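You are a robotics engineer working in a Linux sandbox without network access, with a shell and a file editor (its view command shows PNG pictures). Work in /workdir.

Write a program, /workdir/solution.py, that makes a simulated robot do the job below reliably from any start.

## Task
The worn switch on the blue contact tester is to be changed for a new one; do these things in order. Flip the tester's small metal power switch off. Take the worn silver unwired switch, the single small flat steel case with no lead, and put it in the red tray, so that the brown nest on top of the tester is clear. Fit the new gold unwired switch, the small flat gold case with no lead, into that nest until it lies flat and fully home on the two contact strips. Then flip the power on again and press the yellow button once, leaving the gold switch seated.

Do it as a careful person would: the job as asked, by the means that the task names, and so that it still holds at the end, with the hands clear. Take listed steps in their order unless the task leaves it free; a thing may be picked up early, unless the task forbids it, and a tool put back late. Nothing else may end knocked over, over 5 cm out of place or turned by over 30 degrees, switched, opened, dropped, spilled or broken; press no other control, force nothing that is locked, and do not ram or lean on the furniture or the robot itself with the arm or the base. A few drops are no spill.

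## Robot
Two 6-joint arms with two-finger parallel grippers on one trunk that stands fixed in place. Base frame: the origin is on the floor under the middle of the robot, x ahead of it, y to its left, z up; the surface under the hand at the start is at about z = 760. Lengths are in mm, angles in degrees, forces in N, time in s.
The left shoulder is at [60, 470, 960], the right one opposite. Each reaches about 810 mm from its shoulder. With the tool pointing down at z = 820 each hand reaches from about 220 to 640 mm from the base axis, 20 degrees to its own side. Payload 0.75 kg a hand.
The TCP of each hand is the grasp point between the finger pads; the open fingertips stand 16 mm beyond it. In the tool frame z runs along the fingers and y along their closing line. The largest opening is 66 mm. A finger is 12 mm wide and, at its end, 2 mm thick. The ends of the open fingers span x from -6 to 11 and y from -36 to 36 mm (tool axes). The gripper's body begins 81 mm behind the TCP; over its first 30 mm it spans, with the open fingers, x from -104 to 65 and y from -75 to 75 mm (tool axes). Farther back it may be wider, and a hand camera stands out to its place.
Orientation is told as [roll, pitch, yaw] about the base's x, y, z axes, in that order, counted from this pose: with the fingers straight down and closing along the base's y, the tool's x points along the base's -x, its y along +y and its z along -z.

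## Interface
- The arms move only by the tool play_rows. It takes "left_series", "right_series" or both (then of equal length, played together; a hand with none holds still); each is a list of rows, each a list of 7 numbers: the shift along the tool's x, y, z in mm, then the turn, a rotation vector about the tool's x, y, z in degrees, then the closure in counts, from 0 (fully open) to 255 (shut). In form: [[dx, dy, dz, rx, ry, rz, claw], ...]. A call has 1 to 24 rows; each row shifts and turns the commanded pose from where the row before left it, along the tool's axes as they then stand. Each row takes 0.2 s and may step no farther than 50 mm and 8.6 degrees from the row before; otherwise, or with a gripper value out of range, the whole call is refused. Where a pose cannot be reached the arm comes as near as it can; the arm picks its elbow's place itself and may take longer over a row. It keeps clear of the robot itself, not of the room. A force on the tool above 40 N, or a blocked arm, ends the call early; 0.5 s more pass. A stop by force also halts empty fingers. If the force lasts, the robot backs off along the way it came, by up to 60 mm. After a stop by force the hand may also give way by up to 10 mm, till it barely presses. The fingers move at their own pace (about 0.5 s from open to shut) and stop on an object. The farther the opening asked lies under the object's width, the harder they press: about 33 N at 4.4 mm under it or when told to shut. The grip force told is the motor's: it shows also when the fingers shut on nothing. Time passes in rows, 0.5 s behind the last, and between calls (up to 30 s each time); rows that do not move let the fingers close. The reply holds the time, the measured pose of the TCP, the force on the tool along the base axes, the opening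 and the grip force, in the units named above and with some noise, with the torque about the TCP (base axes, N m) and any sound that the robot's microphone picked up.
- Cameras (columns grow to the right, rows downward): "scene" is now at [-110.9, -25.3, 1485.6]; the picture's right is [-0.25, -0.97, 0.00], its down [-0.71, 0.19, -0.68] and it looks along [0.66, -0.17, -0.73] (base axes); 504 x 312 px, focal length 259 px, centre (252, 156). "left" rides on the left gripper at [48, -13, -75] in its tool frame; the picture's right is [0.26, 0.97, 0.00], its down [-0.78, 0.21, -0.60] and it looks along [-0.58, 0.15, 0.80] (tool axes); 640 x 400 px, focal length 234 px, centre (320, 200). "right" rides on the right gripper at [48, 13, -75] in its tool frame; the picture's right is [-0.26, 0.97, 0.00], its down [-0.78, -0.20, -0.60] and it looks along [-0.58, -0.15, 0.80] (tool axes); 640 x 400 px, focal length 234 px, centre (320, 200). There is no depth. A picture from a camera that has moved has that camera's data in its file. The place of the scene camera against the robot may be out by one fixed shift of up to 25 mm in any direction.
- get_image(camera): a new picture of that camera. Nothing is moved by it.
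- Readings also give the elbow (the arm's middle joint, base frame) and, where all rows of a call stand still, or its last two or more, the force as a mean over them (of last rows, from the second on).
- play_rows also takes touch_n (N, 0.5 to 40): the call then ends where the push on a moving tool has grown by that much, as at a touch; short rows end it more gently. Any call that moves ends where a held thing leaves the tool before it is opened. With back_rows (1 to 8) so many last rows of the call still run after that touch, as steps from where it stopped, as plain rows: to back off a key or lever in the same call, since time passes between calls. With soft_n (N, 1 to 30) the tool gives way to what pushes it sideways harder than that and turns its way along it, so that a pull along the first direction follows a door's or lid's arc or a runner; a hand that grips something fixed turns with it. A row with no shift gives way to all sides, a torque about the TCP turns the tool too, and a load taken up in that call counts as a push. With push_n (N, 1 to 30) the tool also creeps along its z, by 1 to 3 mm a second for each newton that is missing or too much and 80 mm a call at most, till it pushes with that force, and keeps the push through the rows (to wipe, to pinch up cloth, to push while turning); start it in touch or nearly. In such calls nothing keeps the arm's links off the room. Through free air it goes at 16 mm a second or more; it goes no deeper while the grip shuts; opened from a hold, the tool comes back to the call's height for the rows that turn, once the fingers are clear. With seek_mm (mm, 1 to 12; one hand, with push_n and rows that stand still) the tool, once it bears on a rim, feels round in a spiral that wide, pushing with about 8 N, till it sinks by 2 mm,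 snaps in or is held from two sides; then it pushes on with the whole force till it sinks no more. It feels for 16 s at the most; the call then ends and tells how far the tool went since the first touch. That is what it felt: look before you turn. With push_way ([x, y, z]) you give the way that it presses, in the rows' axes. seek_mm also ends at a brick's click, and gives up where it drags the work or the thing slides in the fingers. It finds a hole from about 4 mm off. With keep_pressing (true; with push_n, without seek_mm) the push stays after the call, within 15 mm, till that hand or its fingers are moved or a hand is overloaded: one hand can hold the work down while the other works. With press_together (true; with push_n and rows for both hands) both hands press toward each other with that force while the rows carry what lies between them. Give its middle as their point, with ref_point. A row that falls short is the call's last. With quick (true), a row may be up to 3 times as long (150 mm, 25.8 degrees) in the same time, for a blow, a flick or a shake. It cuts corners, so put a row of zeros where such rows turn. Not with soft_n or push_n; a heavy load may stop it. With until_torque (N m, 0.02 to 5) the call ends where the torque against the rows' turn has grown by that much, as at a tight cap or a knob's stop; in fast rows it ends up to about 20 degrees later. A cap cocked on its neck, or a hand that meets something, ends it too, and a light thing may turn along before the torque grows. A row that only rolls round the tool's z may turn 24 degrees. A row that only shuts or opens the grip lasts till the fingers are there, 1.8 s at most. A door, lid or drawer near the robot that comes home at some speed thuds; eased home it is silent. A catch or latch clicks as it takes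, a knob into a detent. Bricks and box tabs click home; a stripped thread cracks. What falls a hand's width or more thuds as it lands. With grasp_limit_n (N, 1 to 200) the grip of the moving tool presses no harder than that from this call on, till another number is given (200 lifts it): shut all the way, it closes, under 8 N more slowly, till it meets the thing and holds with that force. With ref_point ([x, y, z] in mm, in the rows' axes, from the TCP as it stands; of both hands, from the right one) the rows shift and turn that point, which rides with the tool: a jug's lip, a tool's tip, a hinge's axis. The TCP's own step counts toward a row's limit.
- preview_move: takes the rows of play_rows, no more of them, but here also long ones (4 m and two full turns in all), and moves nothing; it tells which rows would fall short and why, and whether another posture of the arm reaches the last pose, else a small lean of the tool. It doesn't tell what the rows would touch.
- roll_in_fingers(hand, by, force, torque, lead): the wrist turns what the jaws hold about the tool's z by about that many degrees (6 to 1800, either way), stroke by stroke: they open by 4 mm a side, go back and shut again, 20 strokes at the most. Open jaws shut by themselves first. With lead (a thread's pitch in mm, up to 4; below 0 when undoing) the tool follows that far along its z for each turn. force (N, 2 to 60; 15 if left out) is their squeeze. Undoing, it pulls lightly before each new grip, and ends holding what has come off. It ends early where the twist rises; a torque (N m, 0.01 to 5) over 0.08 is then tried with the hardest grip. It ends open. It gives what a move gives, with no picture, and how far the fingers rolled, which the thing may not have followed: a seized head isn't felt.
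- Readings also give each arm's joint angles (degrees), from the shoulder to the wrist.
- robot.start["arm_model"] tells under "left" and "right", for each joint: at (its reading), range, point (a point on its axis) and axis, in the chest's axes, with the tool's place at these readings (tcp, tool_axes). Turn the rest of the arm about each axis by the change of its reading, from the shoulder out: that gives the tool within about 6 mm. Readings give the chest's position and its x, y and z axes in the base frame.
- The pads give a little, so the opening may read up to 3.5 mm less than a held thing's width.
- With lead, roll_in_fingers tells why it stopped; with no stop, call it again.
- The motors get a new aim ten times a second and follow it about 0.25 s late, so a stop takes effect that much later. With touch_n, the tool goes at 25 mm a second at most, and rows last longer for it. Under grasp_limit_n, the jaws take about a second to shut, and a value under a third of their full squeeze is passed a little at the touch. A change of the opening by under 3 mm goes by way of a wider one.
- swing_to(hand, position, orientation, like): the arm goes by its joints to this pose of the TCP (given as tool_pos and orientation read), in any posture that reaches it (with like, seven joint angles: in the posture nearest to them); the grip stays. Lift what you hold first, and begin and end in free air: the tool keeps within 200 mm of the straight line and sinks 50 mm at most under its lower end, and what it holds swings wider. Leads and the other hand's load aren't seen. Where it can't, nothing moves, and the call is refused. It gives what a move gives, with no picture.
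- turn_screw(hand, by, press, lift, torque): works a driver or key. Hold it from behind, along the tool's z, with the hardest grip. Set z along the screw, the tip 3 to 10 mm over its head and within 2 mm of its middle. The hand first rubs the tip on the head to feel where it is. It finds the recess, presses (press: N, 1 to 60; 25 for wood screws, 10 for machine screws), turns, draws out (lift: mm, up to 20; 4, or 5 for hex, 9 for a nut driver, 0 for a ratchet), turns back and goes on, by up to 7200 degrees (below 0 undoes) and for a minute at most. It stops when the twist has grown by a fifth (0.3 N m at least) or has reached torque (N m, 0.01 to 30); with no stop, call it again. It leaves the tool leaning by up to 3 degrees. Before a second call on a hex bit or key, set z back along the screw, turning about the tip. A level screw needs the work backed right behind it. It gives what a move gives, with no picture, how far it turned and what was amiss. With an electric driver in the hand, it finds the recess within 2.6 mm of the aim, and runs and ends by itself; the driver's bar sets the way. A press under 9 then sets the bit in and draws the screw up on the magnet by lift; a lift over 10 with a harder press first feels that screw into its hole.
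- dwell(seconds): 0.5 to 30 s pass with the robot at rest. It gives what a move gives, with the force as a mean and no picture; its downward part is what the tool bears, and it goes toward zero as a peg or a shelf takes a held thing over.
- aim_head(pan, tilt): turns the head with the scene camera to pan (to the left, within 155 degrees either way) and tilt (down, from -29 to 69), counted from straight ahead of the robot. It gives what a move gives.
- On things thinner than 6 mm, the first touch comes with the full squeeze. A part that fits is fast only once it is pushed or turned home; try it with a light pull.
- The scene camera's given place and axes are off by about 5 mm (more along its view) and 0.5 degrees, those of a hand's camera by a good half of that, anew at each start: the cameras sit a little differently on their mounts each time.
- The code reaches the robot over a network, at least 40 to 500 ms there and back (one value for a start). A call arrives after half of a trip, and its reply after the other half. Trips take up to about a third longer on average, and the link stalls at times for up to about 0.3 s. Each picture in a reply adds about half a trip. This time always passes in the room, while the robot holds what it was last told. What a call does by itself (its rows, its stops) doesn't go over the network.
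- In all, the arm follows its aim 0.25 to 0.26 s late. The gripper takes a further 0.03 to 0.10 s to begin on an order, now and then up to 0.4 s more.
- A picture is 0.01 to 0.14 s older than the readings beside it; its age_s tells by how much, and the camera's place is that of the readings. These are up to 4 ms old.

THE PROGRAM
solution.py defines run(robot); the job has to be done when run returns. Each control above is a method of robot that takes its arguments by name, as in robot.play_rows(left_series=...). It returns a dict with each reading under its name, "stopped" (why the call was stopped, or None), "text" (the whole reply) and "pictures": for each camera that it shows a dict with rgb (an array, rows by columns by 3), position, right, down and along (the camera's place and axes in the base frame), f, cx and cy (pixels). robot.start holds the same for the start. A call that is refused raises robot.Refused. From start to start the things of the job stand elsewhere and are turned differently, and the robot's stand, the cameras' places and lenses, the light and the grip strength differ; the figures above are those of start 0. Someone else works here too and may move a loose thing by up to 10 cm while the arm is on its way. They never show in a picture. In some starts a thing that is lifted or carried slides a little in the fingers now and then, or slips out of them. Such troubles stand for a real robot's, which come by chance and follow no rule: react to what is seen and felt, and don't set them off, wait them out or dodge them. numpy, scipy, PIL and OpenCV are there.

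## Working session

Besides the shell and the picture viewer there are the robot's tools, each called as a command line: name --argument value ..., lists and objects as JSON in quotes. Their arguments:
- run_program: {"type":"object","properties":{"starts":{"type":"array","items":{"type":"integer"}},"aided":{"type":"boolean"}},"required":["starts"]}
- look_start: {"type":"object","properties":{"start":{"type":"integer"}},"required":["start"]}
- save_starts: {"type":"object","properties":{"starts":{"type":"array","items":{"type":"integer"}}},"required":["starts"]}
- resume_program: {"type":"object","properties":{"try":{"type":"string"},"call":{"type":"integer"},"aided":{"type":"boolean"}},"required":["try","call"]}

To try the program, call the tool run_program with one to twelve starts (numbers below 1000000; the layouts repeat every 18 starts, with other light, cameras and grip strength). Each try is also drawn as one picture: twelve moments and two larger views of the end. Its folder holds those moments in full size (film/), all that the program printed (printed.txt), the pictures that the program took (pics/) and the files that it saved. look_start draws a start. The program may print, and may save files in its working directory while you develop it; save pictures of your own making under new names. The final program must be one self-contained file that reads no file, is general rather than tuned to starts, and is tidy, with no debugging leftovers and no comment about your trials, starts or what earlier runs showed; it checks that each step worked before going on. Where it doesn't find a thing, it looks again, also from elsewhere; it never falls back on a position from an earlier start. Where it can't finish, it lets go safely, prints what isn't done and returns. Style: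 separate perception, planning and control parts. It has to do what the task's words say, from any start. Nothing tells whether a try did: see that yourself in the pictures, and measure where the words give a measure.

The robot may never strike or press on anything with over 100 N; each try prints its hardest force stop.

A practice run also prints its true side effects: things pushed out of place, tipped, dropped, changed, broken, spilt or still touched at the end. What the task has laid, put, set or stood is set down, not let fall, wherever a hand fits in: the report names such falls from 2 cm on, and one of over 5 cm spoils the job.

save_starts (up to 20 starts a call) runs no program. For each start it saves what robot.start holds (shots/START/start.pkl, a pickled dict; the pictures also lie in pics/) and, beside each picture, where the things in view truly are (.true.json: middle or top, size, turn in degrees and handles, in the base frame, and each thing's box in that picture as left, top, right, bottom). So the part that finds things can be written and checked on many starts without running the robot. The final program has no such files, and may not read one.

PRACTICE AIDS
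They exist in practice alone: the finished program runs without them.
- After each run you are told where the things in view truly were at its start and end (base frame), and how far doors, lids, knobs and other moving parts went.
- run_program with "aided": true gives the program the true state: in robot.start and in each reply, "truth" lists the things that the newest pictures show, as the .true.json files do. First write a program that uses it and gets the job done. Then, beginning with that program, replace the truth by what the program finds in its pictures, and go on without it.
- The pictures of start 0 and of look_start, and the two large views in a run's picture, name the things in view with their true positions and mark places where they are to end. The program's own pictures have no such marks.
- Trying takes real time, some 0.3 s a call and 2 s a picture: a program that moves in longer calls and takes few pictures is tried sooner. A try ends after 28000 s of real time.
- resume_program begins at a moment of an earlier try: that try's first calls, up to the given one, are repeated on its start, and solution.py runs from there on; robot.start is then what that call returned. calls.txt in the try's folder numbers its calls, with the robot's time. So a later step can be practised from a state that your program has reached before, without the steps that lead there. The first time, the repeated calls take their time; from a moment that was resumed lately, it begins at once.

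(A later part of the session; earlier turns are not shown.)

```bash
cd /workdir && sed -n '/^LAY_IN_TRAY/,/^LOCATE/p' runs/031_start51/trace.txt | cut -c1-200; sed -n '/^LAY_IN_TRAY/,$p' runs/031_start51/trace.txt | grep -E "look#|cases 760|FOUND|LOCATE" | cut -c1-170 | awk '/cases/ && /\[-1[67][0-9.]* +[56][0-9]\./ {print prev; print} /FOUND|LOCATE/{print} {prev=$0}'; sed -n '/^LAY_IN_TRAY/,/^LOCATE/p' runs/031_start56/trace.txt | cut -c1-200;  grep FOUND runs/031_start56/trace.txt; grep -h -A12 "left the tool" runs/030_start43/trace.txt | cut -c1-160; grep FOUND runs/030_start43/trace.txt
```

```text
LAY_IN_TRAY
  STOP stopped in row 13 (right hand): the held thing left the tool; the commanded pose is now the measured one [] [-13.0, -13.1, -1.0]
   move t140.4 r tip[-184.6 -198.7   46.6] h18 l1 w0.0 miss [-16.5  58.7   3.6]  
PRINT silver switch: the case slipped from the fingers; looking again
UNBURDEN
LET_GO
   move t142.1 r tip[-184.7 -196.7   57.8] h18 l0 w0.0 miss [ 0.2  2.1 -2.9]  
LOCATE silver
LOCATE silver
FOUND [ -25.2 -171.7  -72. ] y178.9 t0.0 q1.81 silver
LOCATE silver
FOUND [ -15.1 -200.8  -72. ] y-178.2 t0.0 q1.49 silver
LOCATE silver
FOUND [ -25.1 -172.9  -72. ] y-2.7 t0.0 q1.60 silver
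LOCATE silver
 look#65 r tip[-275.8  -27.7   39.9] h45 l10 w66.0
  cases 760 | [-171.5   62.4  -72. ] y25.3 t0.0 q1.77 silver 
 look#66 r tip[-272.7   21.8   39.5] h45 l20 w66.0
  cases 760 | [-170.7   61.6  -72. ] y25.0 t0.0 q1.79 silver 
FOUND [ -25.7 -172.5  -72. ] y172.8 t0.0 q1.58 silver
LOCATE silver
 look#81 r tip[-218.7  -58.6   38.3] h15 l10 w66.0
  cases 760 | [-158.5  -31.7  -72. ] y90.2 t0.0 q2.06 gold  | [-171.8   61.6  -72. ] y-157.5 t0.0 q1.59 silver 
 look#84 r tip[-277.7  -28.3   37.9] h45 l10 w66.0
  cases 760 | [-171.2   62.4  -72. ] y25.7 t0.0 q1.89 silver 
LAY_IN_TRAY
  STOP stopped in row 14 (left hand): the held thing left the tool; the commanded pose is now the measured one [] [-9.4, 11.6, -2.5]
  SOUND [('heard', 'thud')]
   move t63.0 l tip[-110.  -106.5   39. ] h-51 l12 w0.0 miss [77.5 73.9 -3.8]  
PRINT silver switch: the case slipped from the fingers; looking again
UNBURDEN
LET_GO
   move t64.4 l tip[-108.8 -105.9   49.7] h-51 l12 w0.0 miss [ 1.2  0.5 -3.2]  
LOCATE silver
LAY_IN_TRAY
   move t92.7 l tip[-191.1 -183.4   44.2] h-90 l32 w22.6 miss [-1.   0.2  1.2]  
 look#13 l tip[-190.9 -183.3   43.9] h-90 l32 w22.6
  tray [-178.5 -255.6  -72. ] y93.7 t0.0
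   move t94.3 l tip[-174.1 -190.4   43. ] h-90 l32 w22.6 miss [ 1.8 -0.3 -0. ]  
 look#14 l tip[-173.9 -190.1   42.7] h-90 l32 w22.6
  tray [-178.4 -253.6  -72. ] y-92.3 t0.0
   move t96.9 l tip[-177.5 -254.5  -47.2] h-90 l32 w22.6 miss [ 1.  -0.4 -2.3]  
   move t98.0 l tip[-178.5 -253.7  -61.5] h-90 l32 w22.6 miss [-0.   0.3 -2.7] {'press': 6.0} [-7.9, 11.2, 8.2]
   move t99.1 l tip[-177.5 -255.6  -61.8] h-90 l32 w22.6 miss [ 0.9 -1.4  2. ] {'press': 6.0} [-6.6, 12.0, 11.8]
  touch 0.10982130168838466
LET_GO
  grip 33 l tip[-178.3 -255.7  -61.8] h-90 l32 w32.7
   move t104.7 l tip[-175.6 -198.5   40.2] h-90 l32 w32.7 miss [ 0.3  0.3 -2.8]  
LOCATE silver
FOUND [  0.5 -17.    0. ] y90.1 t0.0 q1.87 silver
FOUND [ -89.7 -111.5  -72. ] y43.4 t0.0 q2.14 silver
FOUND [-177.8 -256.3  -69. ] y-1.3 t0.0 q2.21 glare
FOUND [-159.6  -31.7  -72. ] y90.0 t0.0 q2.23 gold
FOUND [-0.2  1.  -2. ] y91.0 t0.0 q2.01 gold
  STOP stopped in row 18 (left hand): the held thing left the tool; the commanded pose is now the measured one [] [-15.5, 11.5, -4.4]
   move t89.1 l tip[-3.8  1.2 26.8] h1 l1 w0.0 miss [-2.5  1.  -1.9]  
PRINT gold switch: the case slipped from the fingers; looking again
UNBURDEN
LET_GO
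   move t90.5 l tip[-3.8  1.3 39.9] h2 l1 w0.0 miss [-0.   0.1 -3.1]  
LOCATE gold
   move t91.8 l tip[-33.4  -7.6  71.7] h0 l0 w0.0 miss [-0.3 -0.6  1.7]  
  grip 66 l tip[-35.2  -6.9  71.7] h0 l0 w65.9
 look#16 l tip[-35.   -6.8  71.5] h0 l0 w65.9
  correct [ 0.5 -0.5 -1.2] [0.1 0.  0.1] doubt 5
  cases 832 | [ 36.3 -38.2   0. ] y88.2 t0.0 q1.83 gold crowded | [-16.1 128.5   0. ] y64.1 t0.0 q1.76 silver crowded
  cases 823 | [ 43.6 -39.6  -9.2] y87.2 t0.0 q1.92 gold crowded
FOUND [  0.5 -17.2   0. ] y90.0 t0.0 q2.05 silver
FOUND [-181.8 -230.6  -69. ] y-2.4 t0.0 q2.09 silver
FOUND [-159.5  -32.4  -72. ] y90.5 t0.0 q2.35 gold
FOUND [ 43.5 -39.6  -9.2] y89.0 t0.0 q2.02 gold
FOUND [ 1.8 -1.3 -2. ] y89.2 t0.0 q2.11 gold
FOUND [ 0.5  0.2 -2. ] y90.0 t0.0 q2.13 gold
```

View /workdir/runs/031_start51/film.png

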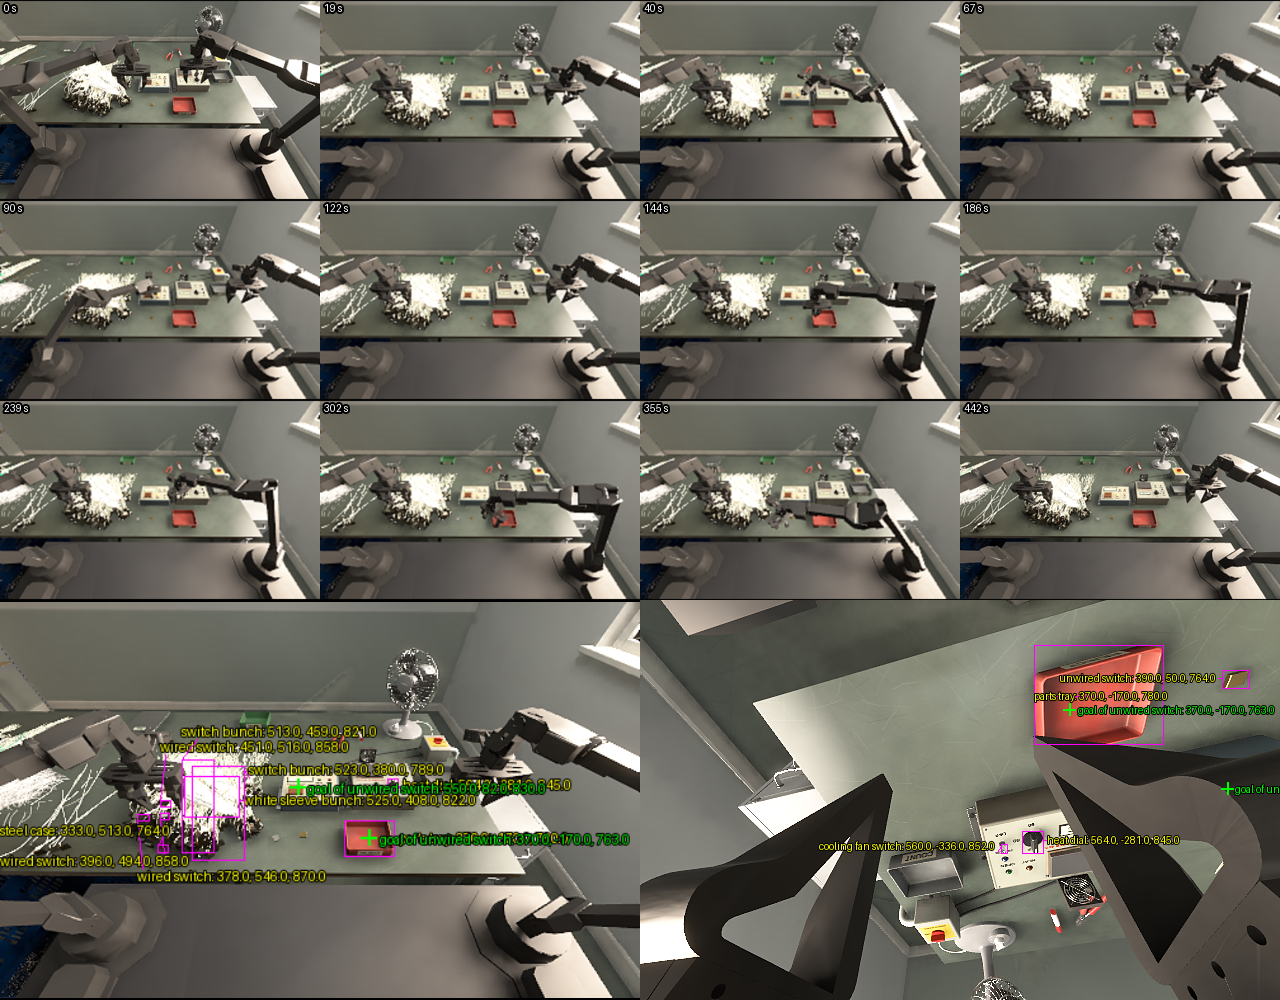

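```bash
cd /workdir && ls runs/031_start51/film runs/031_start51/pics | head -40; cat runs/031_start51/pics/*scene.json | head -c 900; cat dev/z_drop.py
```

```text
runs/031_start51/film:
00_0s.png
01_19s.png
02_40s.png
03_67s.png
04_90s.png
05_122s.png
06_144s.png
07_186s.png
08_239s.png
09_302s.png
10_355s.png
11_442s.png

runs/031_start51/pics:
000_left.json
000_left.png
000_right.json
000_right.png
000_scene.json
000_scene.png
005_scene.json
005_scene.png
009_left.json
009_left.png
015_right.json
015_right.png
018_right.json
018_right.png
022_right.json
022_right.png
027_right.json
027_right.png
038_right.json
038_right.png
041_right.json
041_right.png
047_left.json
047_left.png
050_left.json
{"position": [-114.9, 0.1, 1476.4], "right": [0.0006, -1.0, 0.0], "down": [-0.7919, -0.0004, -0.6106], "along": [0.6106, 0.0003, -0.7919], "f": 195.4, "cx": 252.0, "cy": 156.0, "age_s": 0.02}{"position": [-108.0, 0.1, 1485.3], "right": [0.0006, -1.0, 0.0], "down": [-0.7321, -0.0004, -0.6812], "along": [0.6812, 0.0004, -0.7321], "f": 195.4, "cx": 252.0, "cy": 156.0, "age_s": 0.039}

# ---- experiment: let go in mid-carry, over and over, and recover ----
import random as _rnd
_DROP=dict(armed=False)
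_carry=Job.carry; _play=Arm.play
def _carry2(s,arm,goal):
    _DROP['in']=length((goal.p-arm.pose.p)[:2])>60
    try: _carry(s,arm,goal)
    finally: _DROP['in']=False
def _play2(a,rows):
    if _DROP['armed'] and _DROP.get('in') and a.holding and len(rows)>6:
        _DROP['armed']=False; k=_rnd.randint(2,len(rows)-2)
        if k>20: _play(a,rows[:k-20]); rows=rows[k-20:]; k=20
        series=[[*map(float,r),255 if i<k-1 else 140] for i,r in enumerate(rows[:k+1])]
        a.take_in(a.robot.play_rows(**{a.side+'_series':series})); a.aim=a.joints
        _d('DROP',_tip(a)); _play(a,[np.zeros(6)]); return False
    return _play(a,rows)
Job.carry=_carry2; Arm.play=_play2
def _truths():
    T=_S.get('truth') or []; n=_S['nest']
    return ' '.join(f"{np.array(t['centre'])-n-[0,0,6]} y{t['yaw']:.0f} t{t['tilt']}" for t in T if t['name']=='unwired switch')
_wrap(Job,'look_down',lambda r,*a:r and _d('  true',_truths()))
def _run(robot):
    _S['nest']=np.array(next(t['top'] for t in robot.start['truth'] if t['name']=='tester nest'))
    _rnd.seed(int(abs(robot.start['left_force'][0]*1000+robot.start['left_tool_pos'][0]*77)))
    job = Job(robot); job.survey(); W=job.workplace
    def attempt(name,f,drop):
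        _DROP['armed']=drop; _d('TASK',name); n=len(_LOG); t=len(_T)
        try: f(); ok='ok'
        except Trouble as e: ok=f'TROUBLE {e}'
        line=f"{name}: {ok} looks {n}-{len(_LOG)} drags {sum(l.startswith('DRAG') for l in _T[t:])} topples {sum(l.startswith('TOPPLE') for l in _T[t:])} stops {sum('force on' in l for l in _T[t:])}"
        _d('RESULT',line); _b.print(line) if drop else None
        return ok=='ok'
    globals()['print']=lambda *a:_d('PRINT',*a)
    to_nest=lambda: job.bring("silver",W.nest_site,job.seat,lambda arm,case: W.over_nest(case.p))
    for k in range(3):
        if not attempt('silver',job.discard_silver,True): break
        if k<2 and not attempt('back',to_nest,False): break
    if not W.over_nest(job.leads['silver'][0]):
        site=W.handover_site(job.leads['silver'][0])
        def aside(arm): job.lay_aside(arm,site); return True
        for k in range(2):
            if not attempt('gold',job.fit_gold,True): break
            if k<1 and not attempt('aside',lambda: job.bring("gold",lambda:site,aside,lambda arm,case: not W.over_tester(case.p)),False): break
    job.withdraw()
```

```bash
cd /workdir && wc -l src/*.py && cat src/a_geometry.py && cat src/c_planning.py
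```

```text
  186 src/a_geometry.py
  527 src/b_perception.py
  296 src/c_planning.py
  266 src/d_control.py
  513 src/e_job.py
 1788 total
"""Change the worn silver switch on the blue contact tester for the new gold one.

The arms' readings are millimetres and degrees off, so the tester itself is the ruler: its
outlines are fitted to the hand cameras' pictures, which tells where a hand truly is, and the
switch cases and the tray are found in that frame.  Lengths are in mm, angles in degrees.

Parts: geometry and shapes, perception, planning, control, the job.
"""
from collections import namedtuple
from contextlib import suppress
from itertools import product

import cv2
import numpy as np
from scipy.ndimage import gaussian_filter1d, maximum_filter
from scipy.spatial import cKDTree
from scipy.spatial.transform import Rotation

# ======================================================================================
# Geometry and shapes
# ======================================================================================

UP = np.array([0.0, 0.0, 1.0])
FINGERS_DOWN = np.diag([-1.0, 1.0, -1.0])


def turn(rotation_vector):
    return Rotation.from_rotvec(rotation_vector, degrees=True).as_matrix()


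def turn_between(start, end):
    """Rotation vector, in base axes, that takes one orientation to another."""
    return Rotation.from_matrix(end @ start.T).as_rotvec(degrees=True)


def wrap(angle, period=360.0):
    return (angle + period / 2) % period - period / 2


def compass(angle):
    return np.array([np.cos(np.radians(angle)), np.sin(np.radians(angle)), 0.0])


def bearing(vector):
    return np.degrees(np.arctan2(vector[1], vector[0]))


def length(vector):
    return np.linalg.norm(vector, axis=-1)


def between(points, xs, ys, margin):
    """Whether points lie over a rectangle that is widened by margin."""
    x, y = points[..., 0], points[..., 1]
    return (x > xs[0] - margin) & (x < xs[1] + margin) & (y > ys[0] - margin) & (y < ys[1] + margin)


def lattice(half_spans, step):
    """Offsets on a regular grid that reaches half_spans either way along x, y and z."""
    axes = [np.arange(-(span // step), span // step + 1) * step for span in half_spans]
    return np.stack(np.meshgrid(*axes, indexing="ij"), -1).reshape(-1, 3)


def square_grid(half_span, step):
    """A level lattice, kept in rows along x and columns along y."""
    offsets = lattice((half_span, half_span, 0), step)
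    return offsets.reshape(round(len(offsets) ** 0.5), -1, 3)


class Pose:
    """A rigid frame: origin p and axes R (as columns)."""

    def __init__(self, p, R=None):
        self.p = np.array(p, float)
        self.R = np.eye(3) if R is None else R

    @classmethod
    def level(cls, p, yaw):
        return cls(p, turn(UP * yaw))

    @property
    def yaw(self):
        return bearing(self.R[:, 0])

    @property
    def tilt(self):
        return np.degrees(np.arccos(min(1.0, abs(self.R[2, 2]))))

    def __matmul__(self, other):
        return Pose(self.place(other.p), self.R @ other.R)

    def inverse(self):
        return Pose(-self.R.T @ self.p, self.R.T)

    def place(self, points):
        return np.asarray(points, float) @ self.R.T + self.p

    def local(self, points):
        return (np.asarray(points, float) - self.p) @ self.R

    def shifted(self, offset):
        return Pose(self.p + offset, self.R)

    def displaced(self, step):
        """The pose after a shift (first three numbers) and a turn about its origin (last three)."""
        return Pose(self.p + step[:3], turn(step[3:]) @ self.R)

    def displacement_to(self, other):
        return np.r_[other.p - self.p, turn_between(self.R, other.R)]


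def block(xs, ys, zs):
    return np.array([[x, y, z] for z in zs for x in xs for y in ys], float)


def drum(x, y, radius, zs):
    return np.array([[x, y, z] + radius * compass(a) for z in zs for a in range(0, 360, 20)])


# A part is a convex solid.  Its tint weighs log(R, G, B) so that the part outscores its
# surroundings; PLAIN stands for a contrast of any kind.
Part = namedtuple("Part", "corners tint")
PLAIN, WARM, RED, DARK = (0, 0, 0), (1, 0, -1), (1, -1, 0), (-0.15, -0.15, -0.15)

BENCH_Z = 760.0

# The tester's frame: origin in the middle of the nest's pocket, level with the nest's rim;
# x towards the display, y to the left, z up.
RIM_HEIGHT = 72.0
PANEL_Z, POCKET_Z = -9.2, -2.0
NEST_HALF = np.array([22.4, 27.3])
POCKET_HALF = np.array([12.5, 15.0])
HOUSING_X, HOUSING_Y = (-47.0, 107.0), (-159.0, 55.0)
BUTTON_TOP = np.array([-3.0, -72.0, -0.6])
TESTER_MIDDLE = np.array([20.0, -50.0, 0.0])
DISPLAY_MIDDLE = np.array([63.0, -12.0, PANEL_Z + 0.6])
LEVER_PIVOT, LEVER_LENGTH = np.array([-3.0, -125.0, -6.0]), 22.0
HOUSING = block(HOUSING_X, HOUSING_Y, (-RIM_HEIGHT, 0))
TESTER_PARTS = (
    Part(block((-43.7, 103.8), (-155.5, 51.8), [PANEL_Z]), WARM),
    Part(block((48.4, 77.7), (-62.8, 38.7), [PANEL_Z + 0.6]), DARK),
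    Part(block((-22.4, 22.4), (-27.35, 27.35), (PANEL_Z, -0.35)), RED),
    Part(drum(*BUTTON_TOP[:2], 11.8, (PANEL_Z + 0.5, BUTTON_TOP[2])), WARM),
)

# The tester is bolted to the bench, beside a heater; these are in its frame too.
HEATER_X, HEATER_Y, HEATER_Z = (-47.0, 140.0), (-480.0, -208.0), 10.0
HEATER = block(HEATER_X, HEATER_Y, (-RIM_HEIGHT, HEATER_Z))
BENCH_FRONT_X = -305.0

# A switch case's frame: origin in the middle of its underside, x along its length.
CASE_SIZE = np.array([24.0, 19.0, 8.0])
CASE_BLOCK = block((-12, 12), (-9.5, 9.5), (0, 8))
CASE_PARTS = (
    Part(block((-11.7, 11.7), (-9.2, 9.2), [8.0]), PLAIN),
    Part(block((-12.0, 12.0), (-9.5, 9.5), (0.5, 7.5)), PLAIN),
)

# A case with one edge on a wall of the pocket: its pose in the tester's frame, but for its yaw,
# and how far from there it may lie along x and y.
LEANING_RESTS = [rest for way in (-1, 1) for rest in (
    (Pose([5.5 * way, 0, -1.35], turn([0, -10 * way, 0])), (3, 8)),
    (Pose([0, 5.5 * way, -1.0], turn([5 * way, 0, 0])), (8, 3)))]

# The tray's frame: origin in the middle of its underside, x along its length.
TRAY_HALF, TRAY_HEIGHT, TRAY_FLOOR = np.array([75.0, 60.0]), 40.0, 3.0
TRAY_BLOCK = block((-75, 75), (-60, 60), (0, TRAY_HEIGHT))

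# One finger in the tool's frame, with y counted outwards from its pad.
FINGER_END = np.array([[8, 0.26, 16], [-2, 0, 15.2], [12.75, 12.7, -9.5], [-10.7, 2.35, -9.5]])
FINGER_HULLS = (
    np.array([[8, 0, 16], [-2, 0, 15.2], [14, 16, -16], [-27, 7, -58], [21, 0, -58],
              [21, 30, -58], [-27, 30, -40]], float),
    np.array([[13, 10, -22], [16, 22, -27], [24, 30, -38], [27, 30, -50], [24, 31, -60],
              [11, 38, -66], [-27, 30, -58], [25, 0, -50]], float),
)
FULL_OPENING = 66.0
TIP, TIP_HALF_WIDTH = np.array([3.0, 0.0, 16.0]), 5.0
GRIPPER_BODY = np.vstack([lattice((85, 75, 0), 17.0) + [-19, 0, -81],
                          lattice((20, 40, 0), 20.0) + [50, 0, -65]])
SIGHT_LINE = np.linspace([18, 0, -2], [34, 0, -48], 6)  # from between the pads to the camera


def both_fingers(points, opening):
    """The given points of one finger, placed on each of the two."""
    return [(points + [0, opening / 2, 0]) * [1, side, 1] for side in (-1, 1)]


# ======================================================================================
# Planning
# ======================================================================================

TRAVEL_Z = BENCH_Z + 115.0
GRASP_OPENING = 48.0
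LEANS = (0, 8, 16, 24, 32)
MOST_CROWDING, AWKWARD = 100.0, 60.0  # on the scale of the costs below

# Where a case may be set down: spots for the middle of its underside, each with a cost, the
# yaws that it may have there, and by how much it may tilt as it touches down.
Site = namedtuple("Site", "spots yaws tilts")
Option = namedtuple("Option", "cost arm pose")


class Chain:
    """The kinematics of one arm, in the frame of its motors' readings."""

    USED = [0, 1, 3, 4, 5, 6]

    def __init__(self, start, side):
        model = start["arm_model"][side]
        chest = Pose(start["chest position"], np.array(start["chest axes"], float).T)
        axes = np.array(model["axis"], float)[self.USED] @ chest.R.T
        self.axes = axes / length(axes)[:, None]
        self.points = chest.place(model["point"])[self.USED]
        self.home = np.array(model["at"], float)[self.USED]
        tool_axes = Rotation.from_matrix(np.array(model["tool_axes"], float).T).as_matrix()
        self.tool = chest @ Pose(model["tcp"], tool_axes)
        self.shoulder, elbow, wrist = self.points[[1, 2, 4]]
        self.wrist = self.tool.local(wrist)
        self.arm_length = length(elbow - self.shoulder) + length(wrist - elbow)

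    def forward(self, joints):
        """The tool's pose and its Jacobian (mm and degrees per degree)."""
        carried, axes, points = Pose([0, 0, 0]), [], []
        for axis, point, R in zip(self.axes, self.points,
                                  turn(self.axes * (joints - self.home)[:, None])):
            axes.append(carried.R @ axis)
            points.append(carried.place(point))
            carried = carried @ Pose(point - R @ point, R)
        tool = carried @ self.tool
        return tool, np.hstack([np.radians(np.cross(axes, tool.p - points)), axes]).T

    def spare_reach(self, pose):
        return self.arm_length - length(pose.place(self.wrist) - self.shoulder)

    def within_reach(self, pose):
        """The pose, drawn in towards the shoulder if it would stretch the arm too far."""
        outwards = pose.place(self.wrist) - self.shoulder
        return pose.shifted(outwards / length(outwards) * min(0, self.spare_reach(pose) - 6))

    def inverse(self, pose, guess):
        """The joints near guess that give this pose."""
        joints = np.array(guess, float)
        for _ in range(40):
            tool, jacobian = self.forward(joints)
            error = tool.displacement_to(pose)
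            if abs(error).max() < 0.02:
                break
            step = np.linalg.solve(jacobian.T @ jacobian + 1e-4 * np.eye(6), jacobian.T @ error)
            joints += step / max(1.0, abs(step).max() / 20)
        return wrap(joints)

    def posture(self, pose):
        """The joints for a pose with the elbow up and the forearm hardly rolled."""
        guess = self.home.copy()
        guess[0] += self.axes[0, 2] * wrap(self.outwards(pose) - self.outwards(self.tool))
        guess[5] += bearing(self.forward(guess)[0].R[:, 1]) - bearing(pose.R[:, 1])
        return self.inverse(self.within_reach(pose), guess)

    def outwards(self, pose):
        return bearing(pose.place(self.wrist) - self.shoulder)


class Workplace:
    """What stands on the bench, as far as it bears on where cases lie and hands fit."""

    def __init__(self, tester, tray, clutter):
        self.tester, self.tray = tester, tray
        self.clutter = cKDTree(clutter[:, :2])

    def over_tester(self, points, margin=0.0):
        return between(self.tester.local(points), HOUSING_X, HOUSING_Y, margin)

    def over_nest(self, points, margin=0.0):
        return (abs(self.tester.local(points)[..., :2]) < NEST_HALF + margin).all(-1)

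    def over_tray(self, points, margin=0.0):
        return (abs(self.tray.local(points)[..., :2]) < TRAY_HALF + margin).all(-1)

    def over_pocket(self, point):
        """Whether a case that has its middle here lies about in the pocket."""
        return abs(self.tester.local(point)[:2]).max() < 4.5

    def in_clutter(self, points, margin):
        return np.less(self.clutter.query(points[..., :2])[0], margin)

    def support(self, point):
        """Height of what a case would lie on at this point, leaving the pocket aside."""
        if self.over_tester(point):
            return self.tester.p[2] + (0 if self.over_nest(point) else PANEL_Z)
        return BENCH_Z + (TRAY_FLOOR if self.over_tray(point) else 0)

    def relief(self, points, margin):
        """Height of the tallest obstacle within margin of each point."""
        local, rim = self.tester.local(points), self.tester.p[2]
        tray_walls = self.over_tray(points, margin) & ~self.over_tray(points, -7 - margin)
        lever_top = rim + LEVER_PIVOT[2] + LEVER_LENGTH
        obstacles = [
            (length((local - LEVER_PIVOT)[..., :2]) < 9 + margin, lever_top),
            (between(local, HEATER_X, HEATER_Y, margin), rim + HEATER_Z),
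            (length((local - BUTTON_TOP)[..., :2]) < 12 + margin, rim),
            (self.over_nest(points, margin), rim),
            (self.over_tester(points, margin), rim + PANEL_Z),
            (tray_walls, BENCH_Z + TRAY_HEIGHT)]
        return np.select(*zip(*obstacles), BENCH_Z)

    def open_floor(self, point, margin=0.0):
        """Whether a point lies over the bench or the tray's floor, this far from all walls."""
        return (self.relief(point, margin) <= BENCH_Z
                and self.tester.local(point)[0] > BENCH_FRONT_X + margin)

    def crowding(self, points):
        """A cost for how far these points of a hand reach into or near other things."""
        depths = [np.clip(self.relief(points, margin) - points[:, 2], 0, 10).max()
                  for margin in (4, 9, 16)]
        wires = self.in_clutter(points, 10) & (points[:, 2] < BENCH_Z + 75)
        return np.dot(depths, [20, 4, 1]) + 150 * wires.mean()

    def nest_site(self):
        yaws = self.tester.yaw + np.array([90, 270])
        return Site([(self.tester.place(POCKET_Z * UP), 0)], yaws, [0])

    def tray_site(self):
        offsets = lattice((1, 1, 0), 1.0) * [30, 16, 0]
        spots = list(zip(self.tray.place(offsets + TRAY_FLOOR * UP), length(offsets) / 4))
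        return Site(spots, np.arange(0, 360, 30), [0, -12, 12])

    def handover_site(self, other_case):
        """Free spots of the bench between the two arms."""
        points = lattice((45, 105, 0), 15.0) + [345, 15, BENCH_Z]
        room = np.minimum(self.clutter.query(points[:, :2])[0], length(points - other_case))
        costs = np.maximum(0, 80 - room) + abs(points[:, 1]) / 10 + abs(points[:, 0] - 335) / 5
        for margin in (20, 40, 60, 80):
            costs += 25 * (self.over_tray(points, margin) | self.over_tester(points, margin))
        return Site([(points[index], 0) for index in np.argsort(costs)[:2]], [90, 270], [0])


def hand_points(opening):
    """Points of the fingers and the gripper's body, in the tool's frame."""
    edges = [TIP + share * (FINGER_HULLS[0][2:] - TIP) for share in (0.15, 0.3, 0.5, 0.75, 1)]
    finger = np.vstack([FINGER_HULLS[0][:2] + [0, 2, 0], *edges, FINGER_HULLS[1]])
    return np.vstack([*both_fingers(finger, opening), GRIPPER_BODY])


SHUT_HAND, RELEASING_HAND = hand_points(0.0), hand_points(32.0)
GRASPING_HAND = np.vstack([hand_points(GRASP_OPENING), RELEASING_HAND, SIGHT_LINE])


def stance(point, heading, lean):
    """The tool's pose with the fingertips' lowest edge on the level of point and centred there.

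    The camera is behind the fingers as seen along heading, the closing line is level and across
    it, and the fingertips lean ahead by lean.
    """
    axes = turn(UP * heading) @ turn([0, -lean, 0]) @ FINGERS_DOWN
    return Pose(point + UP * TIP_HALF_WIDTH * abs(axes[2, 0]) - axes @ TIP, axes)


def heading_of(pose):
    return wrap(bearing(pose.R[:, 1]) - 90)


def raised(pose):
    """The pose drawn back along the fingers until they are clear of everything on the bench."""
    shortfall = max(0.0, TRAVEL_Z - pose.place(TIP)[2])
    return pose.shifted(pose.R[:, 2] * shortfall / pose.R[2, 2])


def trunk_gap(pose):
    """How much nearer to the robot's trunk a hand at this pose could come."""
    return pose.place([0, 0, -120])[0] - np.interp(abs(heading_of(pose)), (0, 40), (212, 234))


def strain(arm, pose):
    """A cost for a posture: a stretched arm is unsteady, and a leaning or turned hand sees less."""
    reading = arm.as_reading(pose)
    spare, gap = arm.chain.spare_reach(reading), trunk_gap(reading)
    roll = abs(wrap(heading_of(pose) - arm.chain.outwards(reading)))
    if spare < 12 or gap < 0 or roll > 150:
        return np.inf
    return (max(0, 65 - spare, spare - 270) ** 2 / 40 + max(0, 20 - gap) + pose.tilt ** 2 / 50
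            + heading_of(pose) ** 2 / 800 + roll / 15)


def cheapest(options):
    return min(options, key=lambda option: option.cost, default=Option(np.inf, None, None))


def plan_setting_down(arm, workplace, site, twist, lean):
    """How to set down a case that was gripped with this lean and twist (heading less its yaw)."""
    options = []
    for (spot, cost), yaw, tilt in product(site.spots, site.yaws, site.tilts):
        if 0 <= lean + tilt <= LEANS[-1] + 1:
            pose = stance(spot, yaw + twist, lean + tilt)
            options.append(Option(cost + abs(tilt) / 2 + strain(arm, pose), arm, pose))
    best = cheapest([])
    for cost, _, pose in sorted(options, key=lambda option: option.cost):
        if cost < best.cost:
            crowding = workplace.crowding(pose.place(RELEASING_HAND))
            best = cheapest([best, Option(cost + crowding, arm, pose)])
    return best


def plan_delivery(arm, workplace, site):
    """The tool's pose that sets the case in this arm's hand down at a site, or None."""
    hand = arm.load.inverse()
    pose = plan_setting_down(arm, workplace, site, heading_of(hand), min(hand.tilt, LEANS[-1])).pose
    if pose is None:
        return None
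    return pose.shifted(pose.R @ (TIP - arm.load.p) - UP * TIP_HALF_WIDTH * abs(pose.R[2, 0]))


def plan_grasp(arms, workplace, case, site, shunned=(), skews=(0,)):
    """The arm and grasp that best take a case to a site.

    Shunned grasps have failed before; skews are the angles at which the pads may meet the case.
    """
    options = []
    for skew, lean, arm, twist in product(skews, LEANS, arms, (0, 90, 180, 270)):
        pose = stance(np.r_[case.p[:2], workplace.support(case.p)], case.yaw + twist + skew, lean)
        failures = sum(length(turn_between(pose.R, axes)) < 30 for axes in shunned)
        cost = strain(arm, pose) + 40 * failures + 8 * abs(skew)
        if cost < cheapest(options).cost:
            crowding = workplace.crowding(pose.place(GRASPING_HAND))
            cost += crowding if crowding < MOST_CROWDING else np.inf
        if cost < cheapest(options).cost:
            cost += plan_setting_down(arm, workplace, site, twist, lean).cost
            options.append(Option(cost, arm, pose))
    return cheapest(options)


def plan_transfer(arms, workplace, case, goal, handover, shunned):
    """A grasp and a site: the goal itself, or the handover site if going direct is too awkward."""
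    direct = plan_grasp(arms, workplace, case, goal, shunned)
    if direct.cost > AWKWARD:
        stopover = plan_grasp(arms, workplace, case, handover, shunned, (0, -15, 15, -30, 30, 45))
        onward = plan_grasp(arms, workplace, Pose.level(handover.spots[0][0], 90), goal)
        if stopover.cost + onward.cost + 30 < direct.cost:
            return stopover, handover
    return direct, goal


def plan_toppling(arms, workplace, case):
    """Where the shut fingertips best begin a stroke across a case that stands on its edge; the
    stroke ends as far beyond the case."""
    options = []
    for arm, way, heading, lean in product(arms, (-22, 22), range(-90, 91, 15), LEANS):
        ends = [stance(case.place([0, side * way, 9]), heading, lean) for side in (-1, 1)]
        cost = max(strain(arm, pose) for pose in ends)
        if cost < cheapest(options).cost:
            crowding = max(workplace.crowding(pose.place(SHUT_HAND)) for pose in ends)
            if crowding < MOST_CROWDING:
                options.append(Option(cost + crowding, arm, ends[0]))
    return cheapest(options)


def search_pattern(leads):
    """Points to look at for a lost thing: the leads, round the first, then all over the bench."""
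    leads = np.array(leads)
    likely = leads[distinct_best(-np.arange(len(leads)), leads, 4, 30.0)]
    around = leads[0] + np.array([[55, 0, 0], [-70, 0, 0], [20, 90, 0], [20, -90, 0], [110, 0, 0]])
    everywhere = lattice((70, 280, 0), 70.0)[::2] + [340, 30, BENCH_Z]
    return [*likely, *around, *sorted(everywhere, key=lambda point: length(point - leads[0]))]


def plan_vantage(arms, target, height, swing=0.0, holding=False):
    """A pose this high over target from which the camera sees it between the open fingers, or
    beneath what they hold; swing turns the view for a look from elsewhere."""
    options = []
    for arm, lean, heading in product(arms, range(0, 51, 10), range(-60, 61, 15)):
        pose = stance(target, heading, lean)
        sight = pose.R @ (TIP + [30 if holding else 6, 0, 0] - arm.camera)
        pose = pose.shifted(sight * max(height, TRAVEL_Z - target[2]) / sight[2])
        pose = pose.shifted([max(0, 15 - trunk_gap(arm.as_reading(pose))), 0, 0])
        options.append(Option(strain(arm, pose) + abs(heading - swing) / 2.5, arm, pose))
    return cheapest(options)


def plan_touch(arms, point, headings):
    """The easiest way to bring the fingertips to a point, with one of these headings."""
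    poses = [stance(point, heading, lean) for heading in headings for lean in range(0, 41, 5)]
    return cheapest(Option(strain(arm, pose), arm, pose) for arm in arms for pose in poses)
```

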